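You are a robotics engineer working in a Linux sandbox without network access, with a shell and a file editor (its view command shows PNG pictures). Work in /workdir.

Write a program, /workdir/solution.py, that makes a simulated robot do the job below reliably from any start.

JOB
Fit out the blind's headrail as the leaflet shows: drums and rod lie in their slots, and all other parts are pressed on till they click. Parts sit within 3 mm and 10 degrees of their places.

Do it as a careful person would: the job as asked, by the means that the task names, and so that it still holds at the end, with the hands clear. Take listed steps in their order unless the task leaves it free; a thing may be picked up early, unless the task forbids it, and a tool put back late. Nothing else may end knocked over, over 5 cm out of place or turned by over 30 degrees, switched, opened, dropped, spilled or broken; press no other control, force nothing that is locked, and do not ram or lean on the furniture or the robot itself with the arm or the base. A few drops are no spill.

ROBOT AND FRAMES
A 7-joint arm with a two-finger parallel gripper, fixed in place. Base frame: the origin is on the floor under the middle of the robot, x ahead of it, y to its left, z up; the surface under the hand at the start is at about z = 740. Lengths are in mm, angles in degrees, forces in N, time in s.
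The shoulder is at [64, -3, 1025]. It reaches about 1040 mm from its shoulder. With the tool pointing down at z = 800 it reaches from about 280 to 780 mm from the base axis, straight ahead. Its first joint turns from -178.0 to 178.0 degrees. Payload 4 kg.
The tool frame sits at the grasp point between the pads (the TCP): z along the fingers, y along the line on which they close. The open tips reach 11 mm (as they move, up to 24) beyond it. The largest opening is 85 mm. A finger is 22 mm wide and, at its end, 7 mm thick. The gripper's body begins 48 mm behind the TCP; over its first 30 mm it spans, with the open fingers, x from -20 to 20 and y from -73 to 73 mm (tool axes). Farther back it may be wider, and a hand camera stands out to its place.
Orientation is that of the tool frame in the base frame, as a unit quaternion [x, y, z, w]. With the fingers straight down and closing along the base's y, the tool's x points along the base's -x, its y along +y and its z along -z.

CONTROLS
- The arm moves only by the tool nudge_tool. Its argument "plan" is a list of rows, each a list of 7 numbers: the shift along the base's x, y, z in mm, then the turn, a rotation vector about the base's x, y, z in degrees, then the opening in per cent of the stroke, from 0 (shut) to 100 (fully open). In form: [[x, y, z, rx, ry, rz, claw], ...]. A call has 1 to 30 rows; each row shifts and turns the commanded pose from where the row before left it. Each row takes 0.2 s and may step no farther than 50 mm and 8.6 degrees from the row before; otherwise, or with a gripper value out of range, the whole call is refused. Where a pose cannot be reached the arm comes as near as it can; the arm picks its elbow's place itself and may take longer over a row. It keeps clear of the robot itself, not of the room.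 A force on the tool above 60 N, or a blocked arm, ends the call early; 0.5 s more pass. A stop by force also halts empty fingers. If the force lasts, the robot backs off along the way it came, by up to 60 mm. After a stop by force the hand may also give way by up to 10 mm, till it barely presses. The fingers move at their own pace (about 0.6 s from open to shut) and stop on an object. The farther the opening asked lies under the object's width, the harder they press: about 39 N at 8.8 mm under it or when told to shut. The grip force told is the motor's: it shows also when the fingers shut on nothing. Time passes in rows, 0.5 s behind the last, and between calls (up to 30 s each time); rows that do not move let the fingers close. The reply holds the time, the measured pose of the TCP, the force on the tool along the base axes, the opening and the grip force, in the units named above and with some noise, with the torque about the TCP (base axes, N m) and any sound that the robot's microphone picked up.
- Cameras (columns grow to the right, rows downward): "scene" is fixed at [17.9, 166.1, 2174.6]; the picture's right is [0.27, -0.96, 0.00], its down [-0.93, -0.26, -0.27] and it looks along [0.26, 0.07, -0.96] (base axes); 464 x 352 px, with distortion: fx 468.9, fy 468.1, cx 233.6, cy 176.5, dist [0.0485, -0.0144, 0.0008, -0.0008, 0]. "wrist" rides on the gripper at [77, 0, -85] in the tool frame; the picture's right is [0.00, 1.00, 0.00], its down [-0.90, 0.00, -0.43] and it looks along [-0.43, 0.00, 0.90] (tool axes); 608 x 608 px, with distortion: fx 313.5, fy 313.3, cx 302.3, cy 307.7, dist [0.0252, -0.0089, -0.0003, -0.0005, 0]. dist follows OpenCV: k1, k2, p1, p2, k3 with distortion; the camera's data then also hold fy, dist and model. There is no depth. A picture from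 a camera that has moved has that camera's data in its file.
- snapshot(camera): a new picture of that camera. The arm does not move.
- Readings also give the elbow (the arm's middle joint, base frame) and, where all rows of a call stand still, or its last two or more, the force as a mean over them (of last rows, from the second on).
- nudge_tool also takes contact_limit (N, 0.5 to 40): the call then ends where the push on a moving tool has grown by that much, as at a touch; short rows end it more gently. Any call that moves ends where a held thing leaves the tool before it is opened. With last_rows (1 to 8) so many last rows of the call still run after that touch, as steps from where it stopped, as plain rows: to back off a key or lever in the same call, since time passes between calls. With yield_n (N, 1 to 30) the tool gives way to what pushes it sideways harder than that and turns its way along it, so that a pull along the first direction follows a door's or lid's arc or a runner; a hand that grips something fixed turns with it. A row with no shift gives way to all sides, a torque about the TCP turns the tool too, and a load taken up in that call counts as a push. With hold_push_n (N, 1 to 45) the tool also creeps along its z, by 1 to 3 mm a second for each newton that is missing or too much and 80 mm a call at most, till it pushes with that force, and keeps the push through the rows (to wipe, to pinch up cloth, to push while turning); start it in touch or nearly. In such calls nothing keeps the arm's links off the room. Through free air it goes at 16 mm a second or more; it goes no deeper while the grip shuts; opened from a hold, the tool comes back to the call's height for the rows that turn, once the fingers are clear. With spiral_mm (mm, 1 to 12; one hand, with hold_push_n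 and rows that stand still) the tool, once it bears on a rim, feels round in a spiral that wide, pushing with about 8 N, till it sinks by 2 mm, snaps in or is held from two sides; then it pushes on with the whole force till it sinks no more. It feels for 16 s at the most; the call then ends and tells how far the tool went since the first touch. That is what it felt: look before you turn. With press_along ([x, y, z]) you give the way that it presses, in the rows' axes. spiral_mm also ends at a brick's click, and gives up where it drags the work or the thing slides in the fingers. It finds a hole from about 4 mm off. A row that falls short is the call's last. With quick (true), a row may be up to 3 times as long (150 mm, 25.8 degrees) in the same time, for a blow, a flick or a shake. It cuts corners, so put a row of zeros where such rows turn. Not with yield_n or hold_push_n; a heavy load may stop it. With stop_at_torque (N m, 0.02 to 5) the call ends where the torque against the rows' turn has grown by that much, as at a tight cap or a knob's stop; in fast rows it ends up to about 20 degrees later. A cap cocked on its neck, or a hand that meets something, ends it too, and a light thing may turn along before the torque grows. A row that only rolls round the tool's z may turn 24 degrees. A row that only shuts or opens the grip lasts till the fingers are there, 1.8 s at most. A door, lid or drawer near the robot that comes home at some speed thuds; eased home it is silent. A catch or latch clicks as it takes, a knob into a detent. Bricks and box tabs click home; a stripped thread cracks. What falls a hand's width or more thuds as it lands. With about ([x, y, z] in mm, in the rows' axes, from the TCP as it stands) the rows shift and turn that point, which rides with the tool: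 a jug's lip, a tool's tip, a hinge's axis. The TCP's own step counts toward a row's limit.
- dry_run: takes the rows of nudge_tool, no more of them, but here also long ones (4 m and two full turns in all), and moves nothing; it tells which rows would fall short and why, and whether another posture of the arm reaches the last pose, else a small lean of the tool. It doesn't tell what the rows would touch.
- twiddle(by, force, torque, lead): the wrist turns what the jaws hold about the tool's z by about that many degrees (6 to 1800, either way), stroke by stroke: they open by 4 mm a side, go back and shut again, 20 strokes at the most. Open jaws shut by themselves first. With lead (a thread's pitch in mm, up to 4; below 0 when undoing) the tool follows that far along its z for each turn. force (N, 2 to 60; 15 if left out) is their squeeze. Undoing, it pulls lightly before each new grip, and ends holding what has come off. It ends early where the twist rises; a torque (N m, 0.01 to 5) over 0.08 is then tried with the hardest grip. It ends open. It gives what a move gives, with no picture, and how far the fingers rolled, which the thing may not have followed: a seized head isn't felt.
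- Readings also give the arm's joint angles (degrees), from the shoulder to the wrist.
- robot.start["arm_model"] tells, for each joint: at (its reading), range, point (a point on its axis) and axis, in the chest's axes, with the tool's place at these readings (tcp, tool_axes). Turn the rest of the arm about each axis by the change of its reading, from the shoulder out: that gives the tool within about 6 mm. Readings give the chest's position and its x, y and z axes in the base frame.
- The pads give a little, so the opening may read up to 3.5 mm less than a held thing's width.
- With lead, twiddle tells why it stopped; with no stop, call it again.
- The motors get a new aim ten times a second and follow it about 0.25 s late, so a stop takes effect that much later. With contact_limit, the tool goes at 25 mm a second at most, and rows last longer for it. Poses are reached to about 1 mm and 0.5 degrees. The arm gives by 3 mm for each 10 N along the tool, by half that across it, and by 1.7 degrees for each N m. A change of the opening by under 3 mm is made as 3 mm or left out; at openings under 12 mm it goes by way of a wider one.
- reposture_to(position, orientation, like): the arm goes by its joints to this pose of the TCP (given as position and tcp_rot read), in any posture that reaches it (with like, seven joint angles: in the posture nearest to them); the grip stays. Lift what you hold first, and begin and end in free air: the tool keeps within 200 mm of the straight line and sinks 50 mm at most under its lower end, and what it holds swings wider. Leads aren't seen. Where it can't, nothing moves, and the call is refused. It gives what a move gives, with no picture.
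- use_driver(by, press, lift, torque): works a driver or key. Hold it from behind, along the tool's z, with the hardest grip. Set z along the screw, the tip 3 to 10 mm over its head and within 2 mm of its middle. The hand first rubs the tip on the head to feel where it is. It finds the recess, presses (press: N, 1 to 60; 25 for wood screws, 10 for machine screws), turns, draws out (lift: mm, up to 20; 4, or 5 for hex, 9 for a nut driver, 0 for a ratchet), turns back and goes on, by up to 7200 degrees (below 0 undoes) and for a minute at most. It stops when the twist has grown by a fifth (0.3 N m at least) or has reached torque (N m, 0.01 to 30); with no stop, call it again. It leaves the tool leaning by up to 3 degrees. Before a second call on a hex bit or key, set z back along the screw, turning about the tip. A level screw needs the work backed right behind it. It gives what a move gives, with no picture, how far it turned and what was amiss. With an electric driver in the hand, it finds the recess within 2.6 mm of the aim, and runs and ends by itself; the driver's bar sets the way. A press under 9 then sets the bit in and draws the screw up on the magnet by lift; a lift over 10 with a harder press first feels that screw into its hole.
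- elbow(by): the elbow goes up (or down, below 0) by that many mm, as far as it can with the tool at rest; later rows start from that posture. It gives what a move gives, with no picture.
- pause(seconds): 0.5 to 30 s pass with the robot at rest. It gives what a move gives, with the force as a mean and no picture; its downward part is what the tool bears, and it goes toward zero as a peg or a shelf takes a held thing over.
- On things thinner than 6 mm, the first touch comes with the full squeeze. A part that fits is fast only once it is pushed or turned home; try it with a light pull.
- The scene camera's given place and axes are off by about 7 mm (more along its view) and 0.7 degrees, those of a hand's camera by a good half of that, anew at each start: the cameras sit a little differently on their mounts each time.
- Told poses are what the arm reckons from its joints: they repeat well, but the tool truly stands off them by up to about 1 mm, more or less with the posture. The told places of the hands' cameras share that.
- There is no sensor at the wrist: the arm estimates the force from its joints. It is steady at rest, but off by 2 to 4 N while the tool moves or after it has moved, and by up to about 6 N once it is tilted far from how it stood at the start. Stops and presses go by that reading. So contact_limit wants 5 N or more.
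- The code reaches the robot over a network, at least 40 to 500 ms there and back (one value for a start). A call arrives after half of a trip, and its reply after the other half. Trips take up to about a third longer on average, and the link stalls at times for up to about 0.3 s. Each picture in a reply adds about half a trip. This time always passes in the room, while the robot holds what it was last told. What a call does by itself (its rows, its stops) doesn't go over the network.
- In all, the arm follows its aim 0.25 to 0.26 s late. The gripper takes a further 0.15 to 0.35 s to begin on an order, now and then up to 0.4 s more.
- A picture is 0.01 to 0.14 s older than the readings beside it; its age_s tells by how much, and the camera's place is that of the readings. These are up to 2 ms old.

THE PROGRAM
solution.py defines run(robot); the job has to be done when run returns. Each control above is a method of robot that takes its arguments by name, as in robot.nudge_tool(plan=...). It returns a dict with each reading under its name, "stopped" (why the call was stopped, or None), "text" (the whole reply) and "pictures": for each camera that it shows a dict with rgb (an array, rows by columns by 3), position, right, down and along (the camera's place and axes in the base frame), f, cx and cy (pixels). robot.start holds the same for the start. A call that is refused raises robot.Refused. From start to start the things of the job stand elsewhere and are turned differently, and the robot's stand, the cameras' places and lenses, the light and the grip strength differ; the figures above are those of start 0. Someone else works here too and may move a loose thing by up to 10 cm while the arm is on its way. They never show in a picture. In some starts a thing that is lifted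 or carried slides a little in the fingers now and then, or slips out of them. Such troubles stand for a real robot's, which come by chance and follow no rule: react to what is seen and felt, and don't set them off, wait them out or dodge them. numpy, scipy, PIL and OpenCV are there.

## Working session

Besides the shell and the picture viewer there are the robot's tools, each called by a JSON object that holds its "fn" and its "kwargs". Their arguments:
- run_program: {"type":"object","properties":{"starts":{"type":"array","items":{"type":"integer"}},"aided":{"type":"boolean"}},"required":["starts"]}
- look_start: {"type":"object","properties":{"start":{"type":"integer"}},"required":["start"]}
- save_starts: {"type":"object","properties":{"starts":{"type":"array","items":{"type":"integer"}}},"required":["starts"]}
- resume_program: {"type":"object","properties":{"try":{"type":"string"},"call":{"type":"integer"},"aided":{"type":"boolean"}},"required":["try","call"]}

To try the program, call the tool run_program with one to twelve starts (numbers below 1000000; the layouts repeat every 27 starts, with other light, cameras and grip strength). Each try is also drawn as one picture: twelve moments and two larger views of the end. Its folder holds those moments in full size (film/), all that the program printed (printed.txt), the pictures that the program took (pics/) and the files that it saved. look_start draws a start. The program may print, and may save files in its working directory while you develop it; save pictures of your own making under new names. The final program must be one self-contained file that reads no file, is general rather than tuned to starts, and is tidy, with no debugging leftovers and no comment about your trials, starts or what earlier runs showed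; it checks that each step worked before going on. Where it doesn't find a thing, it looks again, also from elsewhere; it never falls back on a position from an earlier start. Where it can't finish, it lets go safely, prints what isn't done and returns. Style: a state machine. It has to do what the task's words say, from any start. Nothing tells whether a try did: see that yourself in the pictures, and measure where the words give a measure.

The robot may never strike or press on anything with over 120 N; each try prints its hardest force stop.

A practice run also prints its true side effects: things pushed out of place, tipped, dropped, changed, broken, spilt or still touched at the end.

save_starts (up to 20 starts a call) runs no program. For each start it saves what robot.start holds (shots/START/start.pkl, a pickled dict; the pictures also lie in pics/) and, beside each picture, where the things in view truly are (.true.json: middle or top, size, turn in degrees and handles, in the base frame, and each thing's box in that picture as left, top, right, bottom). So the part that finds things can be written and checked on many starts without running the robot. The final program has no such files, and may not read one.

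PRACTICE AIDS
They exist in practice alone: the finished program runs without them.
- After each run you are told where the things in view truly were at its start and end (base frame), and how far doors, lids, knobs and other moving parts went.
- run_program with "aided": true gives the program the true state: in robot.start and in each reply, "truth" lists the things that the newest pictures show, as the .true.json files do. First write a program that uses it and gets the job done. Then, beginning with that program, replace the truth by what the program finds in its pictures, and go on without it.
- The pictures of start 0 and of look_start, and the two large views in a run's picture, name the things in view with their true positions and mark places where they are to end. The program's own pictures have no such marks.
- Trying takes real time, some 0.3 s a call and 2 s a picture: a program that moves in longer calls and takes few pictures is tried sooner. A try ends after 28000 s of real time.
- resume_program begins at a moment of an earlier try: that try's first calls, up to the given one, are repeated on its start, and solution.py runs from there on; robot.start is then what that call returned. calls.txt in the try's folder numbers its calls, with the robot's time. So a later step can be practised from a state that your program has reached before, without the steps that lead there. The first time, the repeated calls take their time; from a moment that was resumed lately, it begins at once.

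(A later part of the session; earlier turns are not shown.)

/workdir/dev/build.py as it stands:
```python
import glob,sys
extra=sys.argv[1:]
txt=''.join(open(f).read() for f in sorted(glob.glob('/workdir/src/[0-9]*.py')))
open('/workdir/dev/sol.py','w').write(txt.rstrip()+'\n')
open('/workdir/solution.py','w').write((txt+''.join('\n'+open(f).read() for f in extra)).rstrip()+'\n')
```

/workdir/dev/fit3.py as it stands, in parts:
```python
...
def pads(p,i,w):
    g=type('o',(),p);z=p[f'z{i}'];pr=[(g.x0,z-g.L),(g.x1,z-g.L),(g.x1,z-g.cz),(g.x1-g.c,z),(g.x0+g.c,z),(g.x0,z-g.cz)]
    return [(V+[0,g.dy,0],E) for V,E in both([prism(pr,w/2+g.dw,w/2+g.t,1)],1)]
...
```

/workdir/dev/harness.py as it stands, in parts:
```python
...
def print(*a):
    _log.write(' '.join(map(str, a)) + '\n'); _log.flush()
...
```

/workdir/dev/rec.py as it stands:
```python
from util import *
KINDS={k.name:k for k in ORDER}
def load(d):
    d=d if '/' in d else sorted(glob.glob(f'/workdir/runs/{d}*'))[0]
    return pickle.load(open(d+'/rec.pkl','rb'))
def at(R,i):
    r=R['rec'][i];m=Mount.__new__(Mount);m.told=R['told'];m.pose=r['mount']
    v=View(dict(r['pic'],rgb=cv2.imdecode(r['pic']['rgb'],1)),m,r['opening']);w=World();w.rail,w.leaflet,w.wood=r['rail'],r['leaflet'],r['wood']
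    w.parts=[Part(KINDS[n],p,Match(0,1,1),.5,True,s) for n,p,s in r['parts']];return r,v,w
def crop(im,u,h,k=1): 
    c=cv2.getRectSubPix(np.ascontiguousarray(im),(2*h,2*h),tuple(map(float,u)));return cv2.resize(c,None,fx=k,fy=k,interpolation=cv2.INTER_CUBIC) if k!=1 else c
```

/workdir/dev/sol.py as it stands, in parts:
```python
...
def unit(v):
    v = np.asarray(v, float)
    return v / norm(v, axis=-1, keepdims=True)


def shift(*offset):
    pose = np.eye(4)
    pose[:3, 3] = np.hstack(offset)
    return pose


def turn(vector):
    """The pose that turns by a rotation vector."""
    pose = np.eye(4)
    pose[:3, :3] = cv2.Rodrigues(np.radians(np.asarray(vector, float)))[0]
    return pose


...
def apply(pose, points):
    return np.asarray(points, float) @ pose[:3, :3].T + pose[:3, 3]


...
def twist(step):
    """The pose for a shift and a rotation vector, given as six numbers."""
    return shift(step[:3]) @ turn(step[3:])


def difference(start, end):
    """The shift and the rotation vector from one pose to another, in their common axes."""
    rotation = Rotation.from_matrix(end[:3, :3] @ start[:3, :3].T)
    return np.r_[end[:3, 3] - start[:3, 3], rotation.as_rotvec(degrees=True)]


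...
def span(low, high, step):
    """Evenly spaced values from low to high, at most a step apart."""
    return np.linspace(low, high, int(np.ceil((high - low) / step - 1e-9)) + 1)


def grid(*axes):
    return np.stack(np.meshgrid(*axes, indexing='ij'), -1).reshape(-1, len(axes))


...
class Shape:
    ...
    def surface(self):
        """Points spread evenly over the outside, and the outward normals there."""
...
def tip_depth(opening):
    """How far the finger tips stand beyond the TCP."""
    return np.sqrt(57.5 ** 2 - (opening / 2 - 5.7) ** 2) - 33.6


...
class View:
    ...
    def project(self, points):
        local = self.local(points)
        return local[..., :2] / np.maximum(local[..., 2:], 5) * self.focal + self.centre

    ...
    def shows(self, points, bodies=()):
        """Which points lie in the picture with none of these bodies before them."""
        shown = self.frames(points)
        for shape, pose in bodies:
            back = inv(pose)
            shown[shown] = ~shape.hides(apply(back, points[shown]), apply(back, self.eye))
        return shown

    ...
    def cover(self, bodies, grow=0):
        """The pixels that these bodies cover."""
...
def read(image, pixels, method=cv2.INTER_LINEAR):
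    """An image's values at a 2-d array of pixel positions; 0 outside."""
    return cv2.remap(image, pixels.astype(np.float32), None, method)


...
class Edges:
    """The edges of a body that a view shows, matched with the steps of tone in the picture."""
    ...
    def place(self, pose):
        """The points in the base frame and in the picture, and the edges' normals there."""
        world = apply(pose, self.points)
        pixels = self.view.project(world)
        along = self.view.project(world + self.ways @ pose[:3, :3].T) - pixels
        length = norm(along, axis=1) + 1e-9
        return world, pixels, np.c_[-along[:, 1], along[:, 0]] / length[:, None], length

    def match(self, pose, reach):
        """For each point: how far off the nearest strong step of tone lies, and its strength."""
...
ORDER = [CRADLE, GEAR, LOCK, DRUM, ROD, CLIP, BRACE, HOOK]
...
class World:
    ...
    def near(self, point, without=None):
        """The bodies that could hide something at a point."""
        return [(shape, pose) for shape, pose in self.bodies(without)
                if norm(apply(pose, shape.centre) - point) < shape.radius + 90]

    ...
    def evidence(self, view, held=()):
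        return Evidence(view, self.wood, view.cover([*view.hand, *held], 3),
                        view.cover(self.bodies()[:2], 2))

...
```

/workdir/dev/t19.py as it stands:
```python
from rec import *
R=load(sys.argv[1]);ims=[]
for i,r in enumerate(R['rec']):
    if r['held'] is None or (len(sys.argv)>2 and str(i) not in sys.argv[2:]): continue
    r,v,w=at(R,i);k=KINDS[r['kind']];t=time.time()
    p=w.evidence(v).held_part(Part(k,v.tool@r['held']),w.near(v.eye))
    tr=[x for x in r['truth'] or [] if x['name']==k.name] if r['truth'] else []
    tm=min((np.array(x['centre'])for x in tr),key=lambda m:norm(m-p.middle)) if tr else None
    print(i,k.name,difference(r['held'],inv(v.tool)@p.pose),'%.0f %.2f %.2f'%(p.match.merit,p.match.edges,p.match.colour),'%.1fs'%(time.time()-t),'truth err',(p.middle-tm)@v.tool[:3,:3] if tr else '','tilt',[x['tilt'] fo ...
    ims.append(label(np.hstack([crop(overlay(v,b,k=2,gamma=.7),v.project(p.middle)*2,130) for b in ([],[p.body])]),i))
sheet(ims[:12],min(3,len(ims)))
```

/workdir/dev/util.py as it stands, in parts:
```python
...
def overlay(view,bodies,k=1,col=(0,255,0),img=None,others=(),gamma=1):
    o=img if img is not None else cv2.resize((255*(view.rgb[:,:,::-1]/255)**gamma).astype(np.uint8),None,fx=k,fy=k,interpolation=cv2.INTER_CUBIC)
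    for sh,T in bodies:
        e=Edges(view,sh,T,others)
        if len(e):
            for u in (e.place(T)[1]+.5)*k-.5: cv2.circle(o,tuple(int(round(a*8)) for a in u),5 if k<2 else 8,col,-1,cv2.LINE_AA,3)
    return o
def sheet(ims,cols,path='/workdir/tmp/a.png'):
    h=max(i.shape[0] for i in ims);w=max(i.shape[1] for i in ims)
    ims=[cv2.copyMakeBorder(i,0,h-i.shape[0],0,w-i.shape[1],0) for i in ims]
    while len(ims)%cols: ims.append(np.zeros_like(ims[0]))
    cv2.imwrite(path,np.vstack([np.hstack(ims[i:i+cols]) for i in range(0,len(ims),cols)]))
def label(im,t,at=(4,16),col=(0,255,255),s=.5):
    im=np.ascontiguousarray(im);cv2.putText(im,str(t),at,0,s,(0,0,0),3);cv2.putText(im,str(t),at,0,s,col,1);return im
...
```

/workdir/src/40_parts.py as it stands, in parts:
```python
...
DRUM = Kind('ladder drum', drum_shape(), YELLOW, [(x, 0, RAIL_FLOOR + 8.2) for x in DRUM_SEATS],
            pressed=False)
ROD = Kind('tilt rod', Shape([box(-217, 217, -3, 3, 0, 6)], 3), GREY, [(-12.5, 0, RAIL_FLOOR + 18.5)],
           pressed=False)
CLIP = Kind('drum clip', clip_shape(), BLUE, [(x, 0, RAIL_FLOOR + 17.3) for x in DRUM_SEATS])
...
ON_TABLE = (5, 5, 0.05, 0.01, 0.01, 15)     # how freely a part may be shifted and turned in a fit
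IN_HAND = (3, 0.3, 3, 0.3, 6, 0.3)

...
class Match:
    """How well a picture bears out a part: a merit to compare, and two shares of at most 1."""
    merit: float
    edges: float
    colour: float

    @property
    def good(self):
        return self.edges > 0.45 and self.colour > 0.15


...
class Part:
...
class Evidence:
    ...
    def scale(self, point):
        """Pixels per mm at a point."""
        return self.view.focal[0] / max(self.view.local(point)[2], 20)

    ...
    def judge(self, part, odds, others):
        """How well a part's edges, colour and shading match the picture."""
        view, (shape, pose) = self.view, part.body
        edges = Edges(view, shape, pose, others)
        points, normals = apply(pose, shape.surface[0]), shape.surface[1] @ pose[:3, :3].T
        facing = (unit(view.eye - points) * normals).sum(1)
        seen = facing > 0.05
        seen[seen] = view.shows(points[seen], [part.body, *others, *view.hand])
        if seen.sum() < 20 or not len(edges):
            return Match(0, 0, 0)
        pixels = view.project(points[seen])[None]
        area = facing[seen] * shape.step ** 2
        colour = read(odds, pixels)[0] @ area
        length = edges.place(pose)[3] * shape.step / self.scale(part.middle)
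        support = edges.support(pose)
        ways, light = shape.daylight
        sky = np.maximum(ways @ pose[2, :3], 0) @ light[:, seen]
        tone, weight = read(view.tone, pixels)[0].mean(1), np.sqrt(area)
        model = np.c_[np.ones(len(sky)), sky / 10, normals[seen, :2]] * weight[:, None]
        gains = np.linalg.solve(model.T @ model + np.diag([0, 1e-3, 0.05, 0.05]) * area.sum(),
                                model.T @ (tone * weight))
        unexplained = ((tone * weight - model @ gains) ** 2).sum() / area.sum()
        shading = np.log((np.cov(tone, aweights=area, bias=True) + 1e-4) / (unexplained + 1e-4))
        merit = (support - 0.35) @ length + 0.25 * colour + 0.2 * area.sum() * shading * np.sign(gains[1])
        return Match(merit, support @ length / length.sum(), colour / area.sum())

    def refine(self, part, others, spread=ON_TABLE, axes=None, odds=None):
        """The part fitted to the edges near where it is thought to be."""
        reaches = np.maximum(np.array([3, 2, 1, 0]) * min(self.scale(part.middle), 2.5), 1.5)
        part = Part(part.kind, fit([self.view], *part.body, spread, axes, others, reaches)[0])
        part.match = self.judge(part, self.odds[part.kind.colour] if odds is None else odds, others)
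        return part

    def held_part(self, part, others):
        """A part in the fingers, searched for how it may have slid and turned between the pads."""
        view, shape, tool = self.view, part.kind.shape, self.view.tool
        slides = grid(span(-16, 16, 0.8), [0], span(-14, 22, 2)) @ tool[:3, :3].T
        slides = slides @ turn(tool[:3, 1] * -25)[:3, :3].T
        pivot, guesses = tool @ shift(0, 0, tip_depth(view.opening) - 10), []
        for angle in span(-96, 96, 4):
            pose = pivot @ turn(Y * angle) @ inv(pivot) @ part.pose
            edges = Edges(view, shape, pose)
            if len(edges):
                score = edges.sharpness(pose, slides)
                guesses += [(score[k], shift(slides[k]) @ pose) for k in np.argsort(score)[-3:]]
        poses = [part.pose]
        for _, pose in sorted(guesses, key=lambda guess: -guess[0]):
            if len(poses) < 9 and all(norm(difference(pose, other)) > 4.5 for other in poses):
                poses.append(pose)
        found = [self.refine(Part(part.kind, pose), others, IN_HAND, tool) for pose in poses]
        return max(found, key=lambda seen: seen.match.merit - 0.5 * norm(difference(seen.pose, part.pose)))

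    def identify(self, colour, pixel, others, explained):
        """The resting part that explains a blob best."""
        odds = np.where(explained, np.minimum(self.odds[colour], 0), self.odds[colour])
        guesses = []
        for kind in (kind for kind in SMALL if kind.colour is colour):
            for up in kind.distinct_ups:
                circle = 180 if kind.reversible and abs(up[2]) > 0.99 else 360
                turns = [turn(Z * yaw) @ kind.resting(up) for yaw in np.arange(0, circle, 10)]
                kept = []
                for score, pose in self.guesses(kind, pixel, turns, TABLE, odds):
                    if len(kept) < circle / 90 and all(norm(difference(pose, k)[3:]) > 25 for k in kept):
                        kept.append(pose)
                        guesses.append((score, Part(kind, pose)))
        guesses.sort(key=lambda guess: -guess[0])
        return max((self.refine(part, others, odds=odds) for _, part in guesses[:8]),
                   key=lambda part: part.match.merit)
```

View /workdir/tmp/a.png

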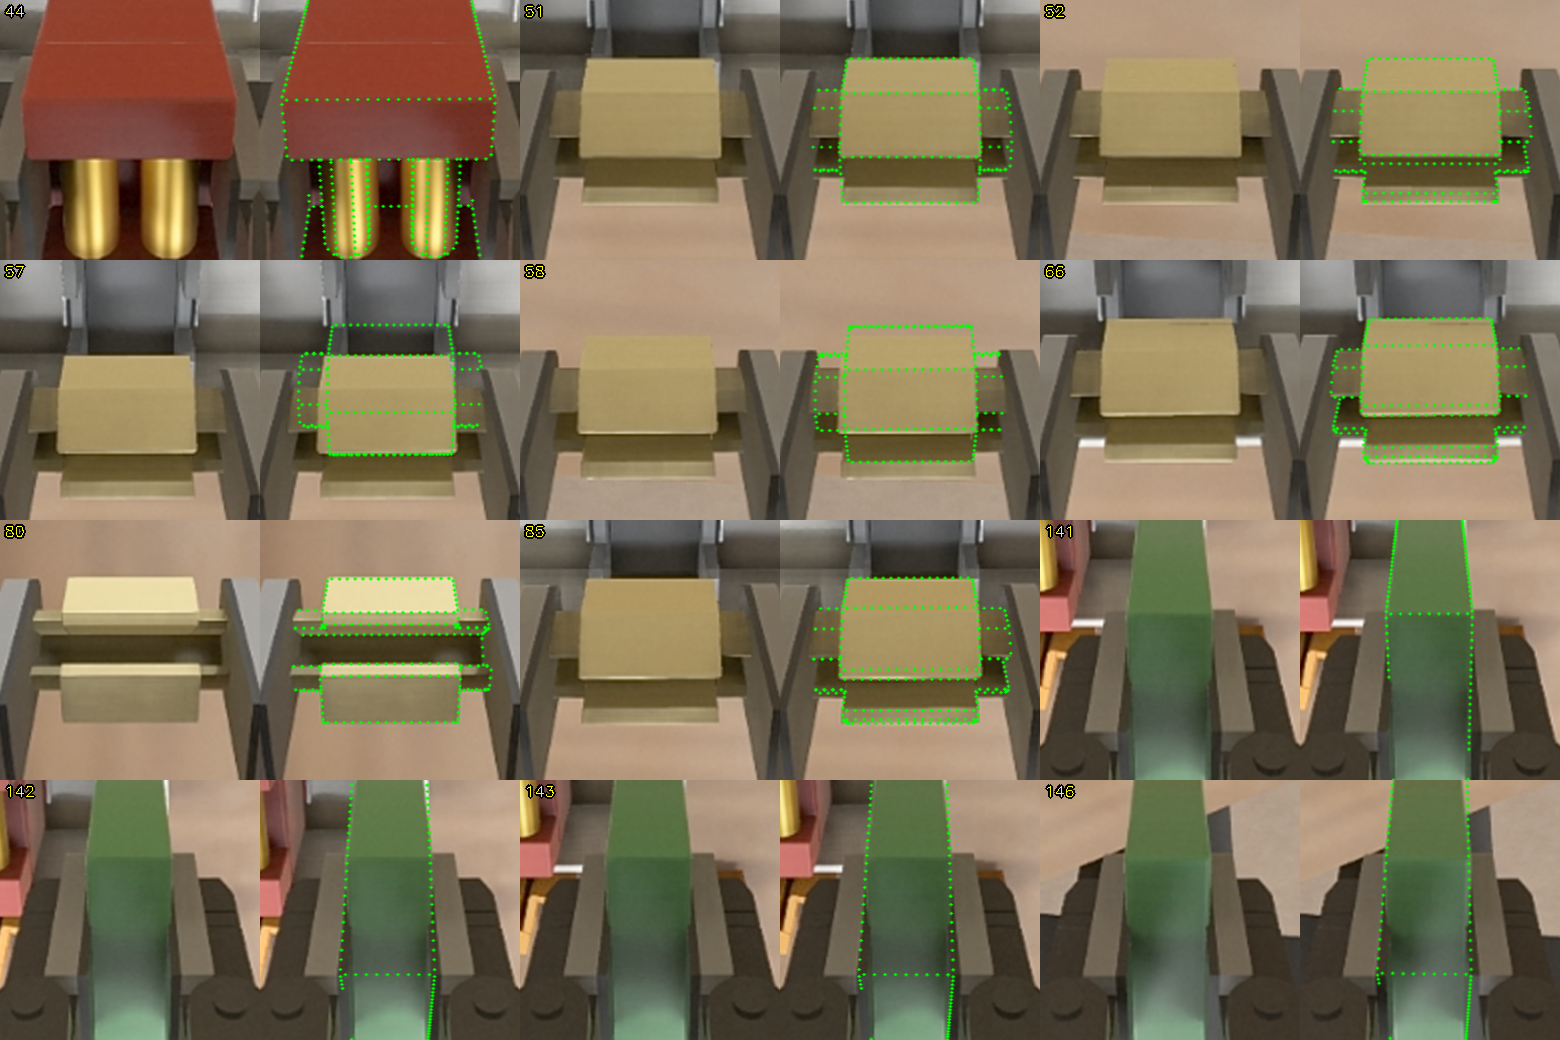

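```bash
cd /workdir; python3 - <<'EOF'
p='src/40_parts.py';s=open(p).read()
old=s[s.index("        poses = [part.pose]\n        for _, pose in sorted(guesses"):s.index("    def identify(self")]
new='''        poses = []
        for _, pose in sorted(guesses, key=lambda guess: -guess[0]):
            if len(poses) < 10 and all(norm(difference(pose, other)) > 4.5 for other in poses):
                poses.append(pose)
        unmoved = self.refine(part, others, AS_GRIPPED, tool)
        size = (view.cover([unmoved.body]) & ~self.hidden).sum() + 1

        def score(seen):
            colour = self.odds[part.kind.colour][view.cover([seen.body])].sum() / size
            surprise = 0 if seen is unmoved else 0.07 + 0.0012 * norm(difference(seen.pose, part.pose))
            return seen.match.edges + 0.6 * colour - surprise

        return max([unmoved] + [self.refine(Part(part.kind, pose), others, SLID, tool) for pose in poses], key=score)

'''
s=s.replace(old,new)
s=s.replace("IN_HAND = (3, 0.3, 3, 0.3, 6, 0.3)","AS_GRIPPED = (1, 0.3, 0.4, 0.3, 0.4, 0.3)\nSLID = (3, 0.3, 3, 0.3, 6, 0.3)")
open(p,'w').write(s)
EOF
python3 dev/build.py dev/harness.py; cd dev; cat > t21.py <<'EOF'
# synthetic slides: the first picture of each hold is right; the prior is disturbed
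from rec import *
rng=np.random.default_rng(int(os.environ.get('SEED',0)));bad=0;n=0
for run in sys.argv[1:]:
  R=load(run);last=None
  for i,r in enumerate(R['rec']):
    first=r['held'] is not None and last is None;last=r['held']
    if not first: continue
    r,v,w=at(R,i);k=KINDS[r['kind']];ev=w.evidence(v);o=w.near(v.eye)
    p=ev.held_part(Part(k,v.tool@r['held']),o);true=inv(v.tool)@p.pose;out=[]
    for d in ([0,0,3,0,0,0],[2,0,6,0,0,0],[-4,0,2,0,8,0],[0,0,4,0,-15,0],[0,0,0,0,35,0]):
        q=ev.held_part(Part(k,v.tool@twist(-np.array(d,float))@true),o);C=shift(k.shape.centre);e=difference(true@C,inv(v.tool)@q.pose@C)
        out.append('%.1f/%.0f'%(norm(e[:3]),norm(e[3:])));n+=1;bad+=norm(e[:3])>1.5 or norm(e[3:])>4
    C=shift(k.shape.centre);print(i,k.name[-6:],difference(r['held']@C,true@C)[[0,2,4]],'%.2f'%p.match.edges,*out)
print(bad,n)
EOF
export OMP_NUM_THREADS=1; python3 t21.py 016; python3 t19.py 013
```

```text
11 cradle [ 1.2  -0.32 -0.05] 0.75 0.9/0 0.1/0 0.1/0 0.1/0 0.1/0
16 cradle [-0.05 -0.33 -0.1 ] 0.74 1.0/0 0.2/0 0.1/0 0.1/0 0.1/0
21 cradle [ 0.09 -0.43 -0.18] 0.74 1.1/0 0.1/0 0.1/0 0.1/0 0.1/0
26 t gear [-0.06 -0.17  0.18] 0.71 0.7/0 0.0/0 0.1/0 0.0/0 0.1/0
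30 t gear [-0.81 -0.07  0.07] 0.69 0.0/0 0.0/0 0.0/0 0.0/0 0.0/0
35 d lock [-0.3   0.42  0.41] 0.64 0.4/1 0.0/2 0.1/2 0.0/2 0.0/2
39 d lock [-0.16  0.28  0.44] 0.64 1.1/1 0.2/0 0.1/0 0.1/0 0.1/0
43 d lock [-1.02  0.03 -0.11] 0.62 0.6/0 0.2/0 0.1/0 0.2/0 0.2/0
51 r drum [-0.12  0.01  0.36] 0.59 0.1/0 0.1/0 0.1/0 0.1/46 0.1/0
57 r drum [-0.3   0.41  0.06] 0.56 2.6/0 2.9/8 0.3/0 0.4/0 0.5/131
62 r drum [-0.57 -0.    0.21] 0.68 2.0/0 0.3/0 0.3/0 0.4/0 0.3/0
65 r drum [-0.62  0.32  0.16] 0.66 0.1/0 0.1/0 0.1/0 0.1/45 0.1/46
72 r drum [-0.4  -0.23  0.1 ] 0.73 0.1/0 0.2/1 0.1/0 0.1/0 0.2/1
76 r drum [-0.86  0.36  0.14] 0.62 0.4/0 0.4/0 0.4/0 2.5/8 0.4/0
80 r drum [-0.66 -0.13  0.46] 0.78 1.8/0 0.3/90 0.3/90 0.3/90 0.1/1
85 r drum [-0.9   0.2  -0.21] 0.56 2.8/0 2.1/9 2.0/8 2.2/9 1.0/49
93 lt rod [-0.    0.05  0.01] 0.83 2.9/0 6.2/0 1.4/8 11.0/1 17.6/35
99 m clip [-0.07  0.25  0.06] 0.79 3.3/0 5.6/0 4.6/8 7.6/15 18.3/41
103 m clip [-0.29  0.19 -0.1 ] 0.76 2.2/0 6.5/0 2.1/8 9.5/15 2.8/17
109 m clip [-1.15  0.39 -0.07] 0.82 0.8/0 0.9/0 0.8/0 0.8/0 23.5/108
113 m clip [-0.22  0.03  0.09] 0.79 2.2/0 6.5/0 2.1/8 9.8/15 8.5/41
118 m clip [-0.89  0.44  0.05] 0.89 0.5/0 0.5/0 0.5/0 0.6/0 2.7/136
122 m clip [-0.1   0.08  0.24] 0.80 2.3/0 6.0/0 2.3/8 10.3/15 5.2/59
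128  brace [-0.71  0.5   0.51] 0.88 0.9/0 0.1/0 0.1/0 0.2/0 0.1/0
132  brace [-0.69  0.29  0.31] 0.81 0.1/0 2.3/14 1.9/92 1.6/87 0.1/0
137  brace [-0.25  0.41  0.1 ] 0.83 0.7/0 0.2/0 0.2/0 0.2/0 8.2/34
141  brace [-0.79 -0.   -0.1 ] 0.79 2.3/0 2.2/92 1.8/92 0.7/89 0.8/87
53 135
11 drum cradle [-11.61  -0.18   4.56   0.32 -40.95  -0.27] 671 0.80 0.85 1.5s truth err [-0.15 -0.63 -0.46] tilt [41] 41
```

```bash
cd /workdir/dev; cat > t22.py <<'EOF'
from rec import *
R=load(sys.argv[1]);ims=[];name=sys.argv[2]
for i in map(int,sys.argv[3:]):
    r,v,w=at(R,i);k=[k for k in ORDER if name in k.name][0]
    if r['held'] is not None: p=Part(k,v.tool@r['held'])
    else:
        r2,v2,w2=at(R,min(i+1,len(R['rec'])-1))
        c=[p for p in w2.parts+w.parts if p.kind is k];p=min(c,key=lambda p:norm(p.middle-v.tool[:3,3]))
    t=min((x for x in r['truth'] if x['name']==k.name),key=lambda x:norm(x['centre']-p.middle))
    print(i,r['state'],p.middle,p.up,t)
    z=3 if norm(p.middle-v.eye)>160 else 2
    ims.append(label(np.hstack([crop(overlay(v,b,k=z,gamma=.8),v.project(p.middle)*z,130) for b in ([],[p.body])]),i))
sheet(ims,min(3,len(ims)))
EOF
python3 t22.py 016 'ladder drum' 70 71 73 74 79 80 82 83 49
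```

```text
70 examine [737.37 305.36 753.5 ] [-0.  0.  1.] {'name': 'ladder drum', 'centre': [738.0, 304.0, 753.0], 'size': [38.0, 27.0, 27.0], 'yaw': 81.0, 'tilt': 0, 'foot_top_z': [740.0, 767.0]}
71 approach [737.37 305.36 753.5 ] [-0.  0.  1.] {'name': 'ladder drum', 'centre': [738.0, 304.0, 753.0], 'size': [38.0, 27.0, 27.0], 'yaw': 81.0, 'tilt': 0, 'foot_top_z': [740.0, 767.0]}
73 set_down [206.48 372.59 753.5 ] [0. 0. 1.] {'name': 'ladder drum', 'centre': [207.0, 372.0, 753.0], 'size': [38.0, 27.0, 27.0], 'yaw': 100.0, 'tilt': 0, 'foot_top_z': [740.0, 767.0]}
74 examine [206.48 372.59 753.5 ] [0. 0. 1.] {'name': 'ladder drum', 'centre': [207.0, 372.0, 753.0], 'size': [38.0, 27.0, 27.0], 'yaw': 100.0, 'tilt': 0, 'foot_top_z': [740.0, 767.0]}
79 approach [408.24 169.75 753.51] [-0.    0.71 -0.71] {'name': 'ladder drum', 'centre': [408.0, 169.0, 753.0], 'size': [38.0, 27.0, 27.0], 'yaw': -48.0, 'tilt': 45, 'foot_top_z': [734.0, 773.0]}
80 carry [417.77 182.75 826.9 ] [-0.    1.   -0.01] {'name': 'ladder drum', 'centre': [418.0, 183.0, 827.0], 'size': [38.0, 27.0, 27.0], 'yaw': 40.0, 'tilt': 0, 'foot_top_z': [813.0, 840.0]}
82 set_down [417.73 182.73 753.5 ] [-0. -0.  1.] {'name': 'ladder drum', 'centre': [418.0, 182.0, 753.0], 'size': [38.0, 27.0, 27.0], 'yaw': 40.0, 'tilt': 0, 'foot_top_z': [740.0, 767.0]}
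83 examine [417.73 182.73 753.5 ] [-0. -0.  1.] {'name': 'ladder drum', 'centre': [418.0, 182.0, 753.0], 'size': [38.0, 27.0, 27.0], 'yaw': 40.0, 'tilt': 0, 'foot_top_z': [740.0, 767.0]}
49 examine [387.07 102.85 753.5 ] [0. 0. 1.] {'name': 'ladder drum', 'centre': [387.0, 103.0, 753.0], 'size': [38.0, 27.0, 27.0], 'yaw': -54.0, 'tilt': 0, 'foot_top_z': [740.0, 767.0]}
```

View /workdir/tmp/a.png

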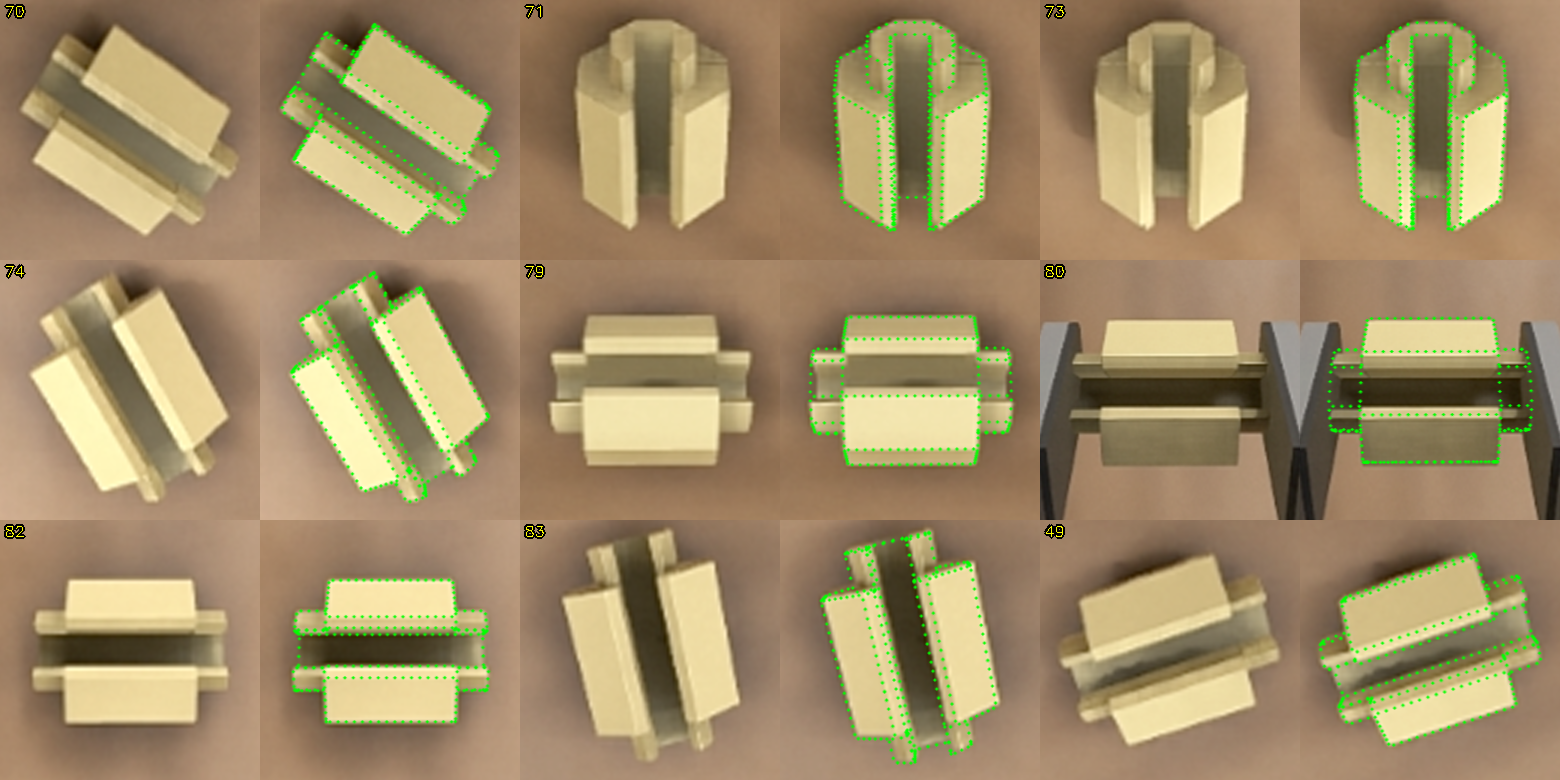

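```bash
cd /workdir; python3 - <<'EOF'
p='src/40_parts.py';s=open(p).read()
old=s[s.index("    def held_part(self"):s.index("    def identify(self")]
new='''    def fitness(self, part, slides):
        """For each of many shifts of a part: how well its edges and its colour fit the picture."""
        view, (shape, pose) = self.view, part.body
        edges = Edges(view, shape, pose)
        points, normals = apply(pose, shape.surface[0][::6]), shape.surface[1][::6] @ pose[:3, :3].T
        facing = (unit(view.eye - points) * normals).sum(1)
        seen = facing > 0.1
        seen[seen] = view.shows(points[seen], [part.body])
        if not len(edges) or not seen.any():
            return np.full(len(slides), -np.inf)
        world, _, across, length = edges.place(pose)
        weights = np.c_[np.ones(len(world)), across ** 2 @ [1, -1], 2 * across.prod(1)] * length[:, None]
        grain = (read(self.grain, view.project(world + slides[:, None])) * weights).sum((1, 2))
        colour = read(self.odds[part.kind.colour], view.project(points[seen] + slides[:, None])) @ facing[seen]
        return grain / self.scale(part.middle) + 0.6 * shape.step * colour

    def held_part(self, part, others):
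        """A part in the fingers, searched for how it may have slid and turned between the pads."""
        view, tool = self.view, self.view.tool
        slides = apply(turn(Y * -32), grid(span(-14, 14, 0.6), [0], span(-12, 20, 2.7))) @ tool[:3, :3].T
        pivot, guesses = tool @ shift(0, 0, tip_depth(view.opening) - 10), []
        for angle in np.r_[-96:-24:6, -24:25:4, 30:97:6]:
            pose = pivot @ turn(Y * angle) @ inv(pivot) @ part.pose
            score = self.fitness(Part(part.kind, pose), slides)
            guesses += [(score[k] - 0.2 * abs(angle), shift(slides[k]) @ pose) for k in np.argsort(score)[-4:]]
        unmoved = self.refine(part, others, AS_GRIPPED, tool)
        poses = [unmoved.pose]
        for _, pose in sorted(guesses, key=lambda guess: -guess[0]):
            if len(poses) < 14 and all(norm(difference(pose, other)) > 4.5 for other in poses):
                poses.append(pose)
        size = (view.cover([unmoved.body]) & ~self.hidden).sum() + 1

        def score(seen):
            colour = self.odds[part.kind.colour][view.cover([seen.body])].sum() / size
            change = difference(part.pose, seen.pose)
            surprise = 0 if seen is unmoved else 0.04 + 0.001 * norm(change[3:])
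            return seen.match.edges + 0.6 * colour - surprise - 0.004 * norm(seen.middle - part.middle)

        return max([unmoved] + [self.refine(Part(part.kind, pose), others, SLID, tool) for pose in poses], key=score)

'''
s=s.replace(old,new)
s=s.replace('''                        guesses.append((score, Part(kind, pose)))
        guesses.sort(key=lambda guess: -guess[0])
        return max((self.refine(part, others, odds=odds) for _, part in guesses[:8]),''','''                        guesses.append((score, len(kept) == 1, Part(kind, pose)))
        guesses.sort(key=lambda guess: -guess[0])
        return max((self.refine(part, others, odds=odds) for rank, (_, first, part) in enumerate(guesses)
                    if rank < 8 or first and rank < 24),''')
open(p,'w').write(s)
EOF
python3 dev/build.py dev/harness.py; cd dev; export OMP_NUM_THREADS=1; python3 t21.py 016; python3 t19.py 013
```

```text
11 cradle [ 1.2  -0.32 -0.05] 0.75 0.1/0 0.1/0 0.1/0 0.1/0 0.1/0
16 cradle [-0.05 -0.33 -0.1 ] 0.74 0.1/0 0.1/0 0.1/0 0.1/0 0.1/0
21 cradle [ 0.09 -0.43 -0.18] 0.74 0.1/0 0.1/0 0.1/0 0.1/0 0.1/0
26 t gear [-0.06 -0.17  0.18] 0.71 0.7/0 0.1/0 0.1/0 0.1/0 0.1/0
30 t gear [-0.81 -0.07  0.07] 0.69 0.0/0 0.0/0 0.0/0 0.0/0 0.0/0
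35 d lock [-0.3   0.42  0.41] 0.64 0.4/1 0.0/2 0.1/2 0.0/2 0.0/2
39 d lock [-0.16  0.28  0.44] 0.64 0.2/0 0.3/0 0.3/0 0.3/0 0.2/0
43 d lock [-1.02  0.03 -0.11] 0.62 0.6/0 0.2/0 0.2/0 0.1/0 0.1/0
51 r drum [-0.12  0.01  0.36] 0.59 0.1/46 0.2/46 0.1/46 0.1/46 0.1/47
57 r drum [-0.3   0.41  0.06] 0.56 2.6/0 0.4/0 0.4/0 0.4/0 0.5/131
62 r drum [-0.57 -0.    0.21] 0.68 0.2/0 0.2/0 0.1/0 0.2/0 0.3/0
65 r drum [-0.62  0.32  0.16] 0.66 1.0/2 0.1/0 1.0/2 0.1/45 0.1/0
72 r drum [-0.4  -0.23  0.1 ] 0.73 0.3/1 0.1/1 0.3/1 0.2/1 0.1/1
76 r drum [-0.86  0.36  0.14] 0.62 0.5/0 2.9/7 2.5/8 0.4/0 0.4/0
80 r drum [-0.66 -0.13  0.46] 0.78 0.4/1 0.2/1 0.4/1 0.2/1 0.1/1
85 r drum [-0.9   0.2  -0.21] 0.56 0.1/0 0.2/0 0.4/5 0.9/49 0.2/0
93 lt rod [-0.    0.05  0.01] 0.83 5.1/5 14.6/1 2.2/4 3.6/4 15.3/3
99 m clip [-0.3   0.94  1.51] 0.87 0.4/0 0.0/0 0.3/0 0.4/0 0.4/0
103 m clip [-0.49  0.73  2.69] 0.85 0.0/0 0.1/0 0.1/0 0.1/0 0.1/0
109 m clip [-1.15  0.39 -0.07] 0.82 0.8/0 0.8/0 0.8/0 0.8/0 0.9/0
113 m clip [-0.22  0.62  3.12] 0.86 0.1/0 0.1/0 0.1/0 0.1/0 0.0/0
118 m clip [-0.89  0.44  0.05] 0.89 0.6/0 0.6/0 0.5/0 0.4/0 0.5/0
122 m clip [-0.07  0.49  2.54] 0.88 0.0/0 0.0/0 0.0/0 0.0/0 0.0/0
128  brace [-0.71  0.5   0.51] 0.88 0.1/0 0.2/0 0.2/0 0.2/0 0.2/0
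132  brace [-0.69  0.29  0.31] 0.81 0.1/0 0.1/0 0.1/0 0.1/0 0.1/0
137  brace [-0.25  0.41  0.1 ] 0.83 0.3/0 0.4/0 0.4/0 0.4/0 0.5/0
141  brace [-0.96  0.19 -0.17] 0.84 0.1/0 0.1/0 0.1/0 0.1/0 0.1/0
17 135
11 drum cradle [-11.61  -0.18   4.56   0.33 -40.95  -0.27] 671 0.80 0.85 1.5s truth err [-0.15 -0.63 -0.46] tilt [41] 41
```

```bash
cd /workdir; python3 - <<'EOF'
p='src/40_parts.py';s=open(p).read()
s=s.replace('''    colour: float

    @property
    def good''','''    colour: float
    shading: float = 0.0

    @property
    def good''')
s=s.replace("        shading = np.log((np.cov(tone, aweights=area, bias=True) + 1e-4) / (unexplained + 1e-4))\n","        shading = np.sign(gains[1]) * np.log((np.cov(tone, aweights=area, bias=True) + 1e-4) / (unexplained + 1e-4))\n")
s=s.replace("0.2 * area.sum() * shading * np.sign(gains[1])","0.2 * area.sum() * shading")
s=s.replace("colour / area.sum())","colour / area.sum(), shading)")
open(p,'w').write(s)
EOF
python3 dev/build.py dev/harness.py; cd dev; cat > t23.py <<'EOF'
from rec import *
R=load('016');C=shift(DRUM.shape.centre)
for i in (51,57,65,76,80,85,79,70,49):
    r,v,w=at(R,i);ev=w.evidence(v)
    if r['held'] is not None: P=v.tool@r['held']
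    else: P=min((p for p in w.parts if p.kind is DRUM),key=lambda p:norm(p.middle-v.tool[:3,3])).pose
    P=ev.refine(Part(DRUM,P),[],AS_GRIPPED,v.tool).pose
    print(i,*['%.2f/%5.2f'%(m.edges,m.shading) for m in (ev.refine(Part(DRUM,P@C@turn(X*a)@inv(C)),[],AS_GRIPPED,v.tool).match for a in range(0,360,45))])
r,v,w=at(R,103);p=w.evidence(v).refine(Part(CLIP,v.tool@r['held']),[],AS_GRIPPED,v.tool);ims=[crop(overlay(v,b,k=4,gamma=.6),v.project(p.middle)*4,260) for b in ([],[p.body])]
r,v,w=at(R,93);ims.append(overlay(v,[(ROD.shape,v.tool@r['held'])])[:520,40:560])
sheet(ims,3)
EOF
python3 t23.py
```

```text
51 0.56/ 0.28 0.41/-0.19 0.51/-0.24 0.60/ 0.43 0.60/ 0.60 0.58/ 0.35 0.60/ 0.53 0.64/ 0.42
57 0.57/ 0.31 0.38/-0.15 0.49/-0.24 0.57/ 0.38 0.55/ 0.53 0.56/ 0.28 0.56/ 0.49 0.62/ 0.38
65 0.65/ 0.33 0.68/ 0.31 0.70/ 0.60 0.62/ 0.38 0.70/ 0.54 0.63/ 0.36 0.59/-0.26 0.45/-0.20
76 0.62/ 0.31 0.69/ 0.32 0.66/ 0.56 0.62/ 0.36 0.65/ 0.54 0.61/ 0.37 0.53/-0.24 0.39/-0.22
80 0.79/-0.26 0.72/-0.24 0.78/-0.23 0.70/-0.21 0.78/-0.26 0.55/ 0.13 0.84/ 1.13 0.58/-0.08
85 0.56/ 0.37 0.60/ 0.28 0.59/ 0.51 0.53/ 0.31 0.57/ 0.49 0.55/ 0.31 0.47/-0.20 0.39/-0.15
79 0.76/ 0.25 0.75/ 0.31 0.71/ 0.25 0.77/ 0.29 0.69/ 0.32 0.61/-0.04 0.66/ 1.23 0.66/ 0.37
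70 0.85/ 1.36 0.66/-0.08 0.84/-0.05 0.81/-0.06 0.77/-0.08 0.76/-0.05 0.81/-0.06 0.69/-0.07
49 0.85/ 1.28 0.64/-0.08 0.81/-0.07 0.81/-0.07 0.78/-0.12 0.75/-0.07 0.79/-0.09 0.68/-0.09
```

View /workdir/tmp/a.png

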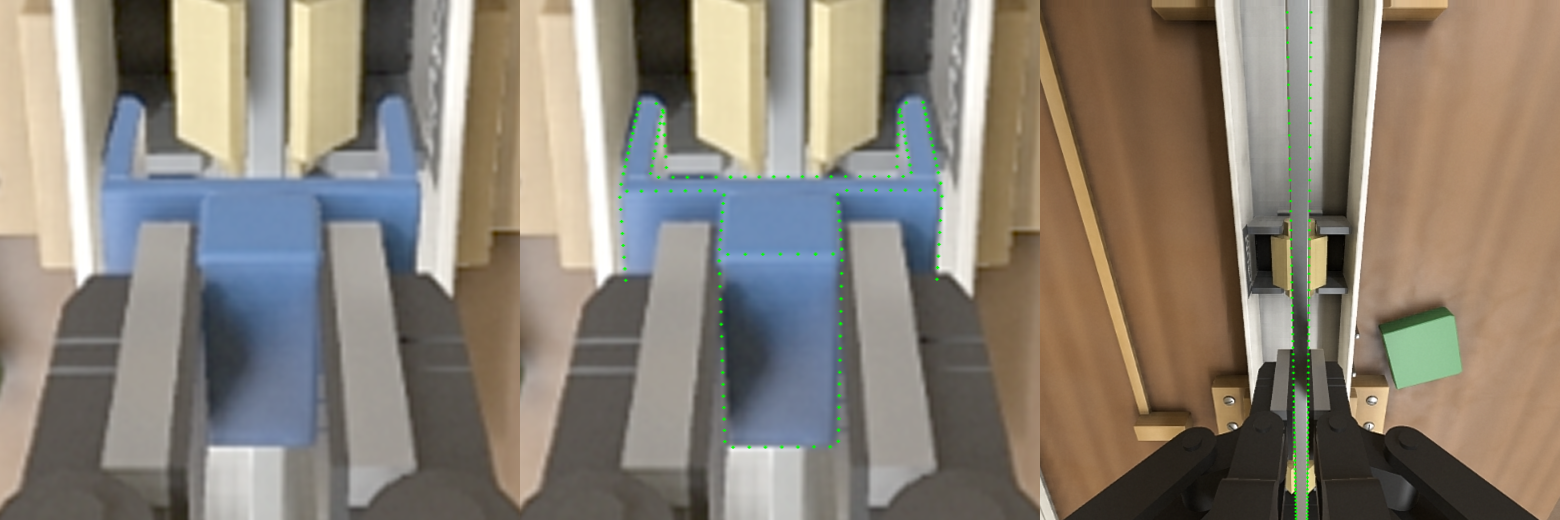

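```bash
cd /workdir/dev; cat fit2.py fit3.py | cut -c1-260
```

```text
import sys;sys.path.insert(0,'dev')
from fit0 import *
NS=(37,39,42,44,46,49,51,53,56,58,61,66,69,71,74,76);cal=np.load('tmp/cal4b.npy')
P=[fix(load(f'runs/005_start4/pics/{n:03d}_wrist.png'),cal) for n in NS]
def rect(x0,x1,z0,z1,y):
    return np.array([[x0,y,z0],[x1,y,z0],[x1,y,z1],[x0,y,z1.__float__()]]),np.array([(0,1),(1,2),(2,3),(3,0)])
par=dict(L=280,wi=25.8,wo=28.4,zf=18,zt=57,zb=16,rw=12,rt=1.5,rh=7,e0=-269,e1=269,g=-222,c0=-155,c1=0,c2=155,l=223,ge=8.7,gg=16.7,gc=18.7,gl=17.7,
 hx0=-130,hx1=130,hw=25,hy=65,hz=15,jy=40,jz=26,k0=-195,k1=-50,k2=195,kg=12,kt=1.0,kd=3,kz0=38,kz1=57,
 la=17,lb=16,le=10,lex=-270,lex1=270,lz0=41,lz1=53,
 rx=150,rwid=7.5,ry=107,ry0=90,ry1=130,rz=16,rg=0)
par={k:float(v) for k,v in par.items()}
def rail(p):
    g=type('o',(),p);ps=[box(-g.L,g.L,-g.wo,g.wo,g.zb,g.zf)]+both([box(-g.L,g.L,g.wi,g.wo,g.zf,g.zt)],1)
    for c,d in ((g.e0,g.ge),(g.e1,g.ge),(g.g,g.gg),(g.c0,g.gc),(g.c1,g.gc),(g.c2,g.gc),(g.l,g.gl)):
        for s in (-1,1): ps.append(box(c+s*d-g.rt,c+s*d+g.rt,-g.rw,g.rw,g.zf,g.zf+g.rh))
    for c in (g.k0,g.k1,g.k2):
        for s in (-1,1): ps.append(box(c+s*g.kg-g.kt,c+s*g.kg+g.kt,-g.wo-g.kd,-g.wo,g.kz0,g.kz1))
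    for c in (g.hx0,g.hx1):
        ps+=[box(c-g.hw,c+g.hw,-g.hy,g.hy,0,g.hz)]+both([box(c-g.hw,c+g.hw,g.wo,g.jy,g.hz,g.jz)],1)
    ps+=both([box(g.rx-g.rwid,g.rx+g.rwid,g.ry0,g.ry-g.rg,0,g.rz),box(g.rx-g.rwid,g.rx+g.rwid,g.ry+g.rg,g.ry1,0,g.rz)],0)
    ex=[rect(c-w,c+w,g.lz0,g.lz1,g.wi-.1) for c,w in ((g.lex,g.le),(g.lex1,g.le),(g.g,g.lb),(g.l,g.lb),(g.c0,g.la),(g.c1,g.la),(g.c2,g.la))]
    return ps,ex
keys=list(par);p0=np.array([par[k] for k in keys]);N=len(P)
x=np.r_[494.8,-79.5,-89.93,np.zeros(3*N),p0]
def unpack(x): return Rz(x[2]),np.array([x[0],x[1],740]),x[3:3+3*N].reshape(-1,3),dict(zip(keys,x[3+3*N:]))
def cam(i,dv):
    q=dict(P[i]);q['position']=q['position']+dv[i];return q
for it,Rr in enumerate((3,2,2,1.5,1.5,1.5,1.5)):
    R,t,dv,pr=unpack(x);ps,ex=rail(pr);sh=Shape(ps,2.5,ex);Pm,D=sh.pts(sh.V);obs=[]
    for i in range(N):
        q=cam(i,dv);uv=pj(q,Pm@R.T+t);ok=(uv>10).all(1)&(uv[:,0]<598)&(uv[:,1]<340)&((Pm@R.T+t-q['position'])@q['along']>60)&(np.linalg.norm(Pm@R.T+t-q['position'],axis=1)<330);idx=np.where(ok)[0];idx=idx[~sh.hidden(Pm[idx],R.T@(q['position']-t))]
        uv=uv[idx];tg=pj(q,(Pm[idx]+D[idx])@R.T+t)-uv;tg/=np.linalg.norm(tg,axis=1)[:,None];nn=np.c_[-tg[:,1],tg[:,0]]
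        d,g=search(q,uv,nn,Rr);P[i]['im']=q['im'];w=np.clip(g/.06,0,1)*(g>.02);obs.append((idx,uv+nn*d[:,None],nn,w))
    def res(x):
        R,t,dv,pr=unpack(x);ps,ex=rail(pr);W=sh.pts(np.vstack([v for v,e in ps+ex]))[0]@R.T+t
        return np.r_[np.concatenate([((pj(cam(i,dv),W[o[0]])-o[1])*o[2]).sum(1)*o[3] for i,o in enumerate(obs)]),dv.ravel()*8,(x[3+3*N:]-p0)*.3]
    r0=res(x);J=np.array([(res(x+np.eye(len(x))[j]*1e-3)-r0)/1e-3 for j in range(len(x))]).T;n=sum(len(o[0]) for o in obs);dx=np.zeros(len(x))
    for _ in range(8):
        r=r0+J@dx;w=1/(1+(r/(Rr*.25))**2);w[n:]=1;dx=-np.linalg.solve(J.T@(J*w[:,None]),J.T@(w*r0))
    x=x+dx;print(it,np.median(abs(r[:n][r0[:n]!=0])),np.round(x[:3],2))
R,t,dv,pr=unpack(x);print({k:round(float(v),1) for k,v in pr.items()});print(np.round(dv,1).tolist())
ps,ex=rail(pr);sh=Shape(ps,2.5,ex);Pm,D=sh.pts(sh.V);ims=[]
for n in (39,53,61,76):
    i=NS.index(n);q=cam(i,dv);ok=~sh.hidden(Pm,R.T@(q['position']-t))&((Pm@R.T+t-q['position'])@q['along']>90);uv=pj(q,Pm[ok]@R.T+t)
    x0,y0={39:(200,0),53:(120,0),61:(170,20),76:(160,30)}[n]
    o=cv2.resize(q['rgb'][y0:y0+280,x0:x0+300,::-1],None,fx=3,fy=3,interpolation=cv2.INTER_CUBIC)
    for u in (uv-[x0,y0])*3+1:
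        if abs(u).max()<2000: cv2.circle(o,tuple(int(round(a*8)) for a in u),8,(0,0,255),-1,cv2.LINE_AA,3)
    ims.append(o)
cv2.imwrite('tmp/b.png',np.vstack([np.hstack(ims[:2]),np.hstack(ims[2:])]))
import sys;sys.path.insert(0,'dev')
from fit0 import *
cal=np.load('tmp/cal4b.npy')
NS={21:85.2,4:68.4,6:51.2,9:34,11:17.2,14:8.4}
s=.43;c=np.sqrt(1-s*s)
P=[]
for n in NS:
    p=load(f'runs/006_start4/pics/{n:03d}_wrist.png');p.update(position=np.array([76.85,0,-84.6]),right=[0,1,0],down=[-c,0,-s],along=[-s,0,c]);P.append(fix(p,cal))
print(P[0]['position'])
par=dict(x0=-11,x1=11,t=7.5,dy=0,dw=0,L=37.5,c=1.5,cz=5,**{f'z{i}':11+np.sqrt(57.5**2-(37-(85.4-w)/2)**2)-44 for i,w in enumerate(NS.values())})
def pads(p,i,w):
    g=type('o',(),p);z=p[f'z{i}'];pr=[(g.x0,z-g.L),(g.x1,z-g.L),(g.x1,z-g.cz),(g.x1-g.c,z),(g.x0+g.c,z),(g.x0,z-g.cz)]
    return [(V+[0,g.dy,0],E) for V,E in both([prism(pr,w/2+g.dw,w/2+g.t,1)],1)]
keys=list(par);x=p0=np.array([float(par[k]) for k in keys]);W=list(NS.values());print(np.round(x,1))
for Rr in (6,5,4,3,2,2,2):
    pr=dict(zip(keys,x));obs=[];SH=[]
    for i,q in enumerate(P):
        sh=Shape(pads(pr,i,W[i]),1);Pm,D=sh.pts(sh.V);idx=np.where(~sh.hidden(Pm,q['position'])&((Pm[:,0]>0)|(Pm[:,2]>pr[f'z{i}']-20)))[0];SH.append(sh)
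        uv=pj(q,Pm[idx]);tg=pj(q,Pm[idx]+D[idx])-uv;tg/=np.linalg.norm(tg,axis=1)[:,None];nn=np.c_[-tg[:,1],tg[:,0]];d,g=search(q,uv,nn,Rr);obs.append((idx,uv+nn*d[:,None],nn,np.clip(g/.06,0,1)*(g>.02)))
    def res(x):
        pr=dict(zip(keys,x));return np.r_[np.concatenate([((pj(P[i],SH[i].pts(np.vstack([v for v,e in pads(pr,i,W[i])]))[0][o[0]])-o[1])*o[2]).sum(1)*o[3] for i,o in enumerate(obs)]),(x-p0)*.3]
    r=least_squares(res,x,loss='cauchy',f_scale=Rr*.25);x=r.x
print(dict(zip(keys,np.round(x,2).tolist())),np.median(abs(r.fun)))
ims=[]
for i in (0,3):
    q=P[i];sh=SH[i];Pm,D=sh.pts(sh.V);uv=pj(q,Pm[~sh.hidden(Pm,q['position'])]);o=cv2.resize((255*(q['rgb'][310:530,20:380,::-1]/255)**.5).astype(np.uint8),None,fx=4,fy=4,interpolation=cv2.INTER_CUBIC)
    for u in (uv-[20,310])*4+1.5: cv2.circle(o,tuple(int(round(a*8)) for a in u),8,(0,0,255),-1,cv2.LINE_AA,3)
    ims.append(o)
cv2.imwrite('tmp/a.png',np.vstack(ims))
```

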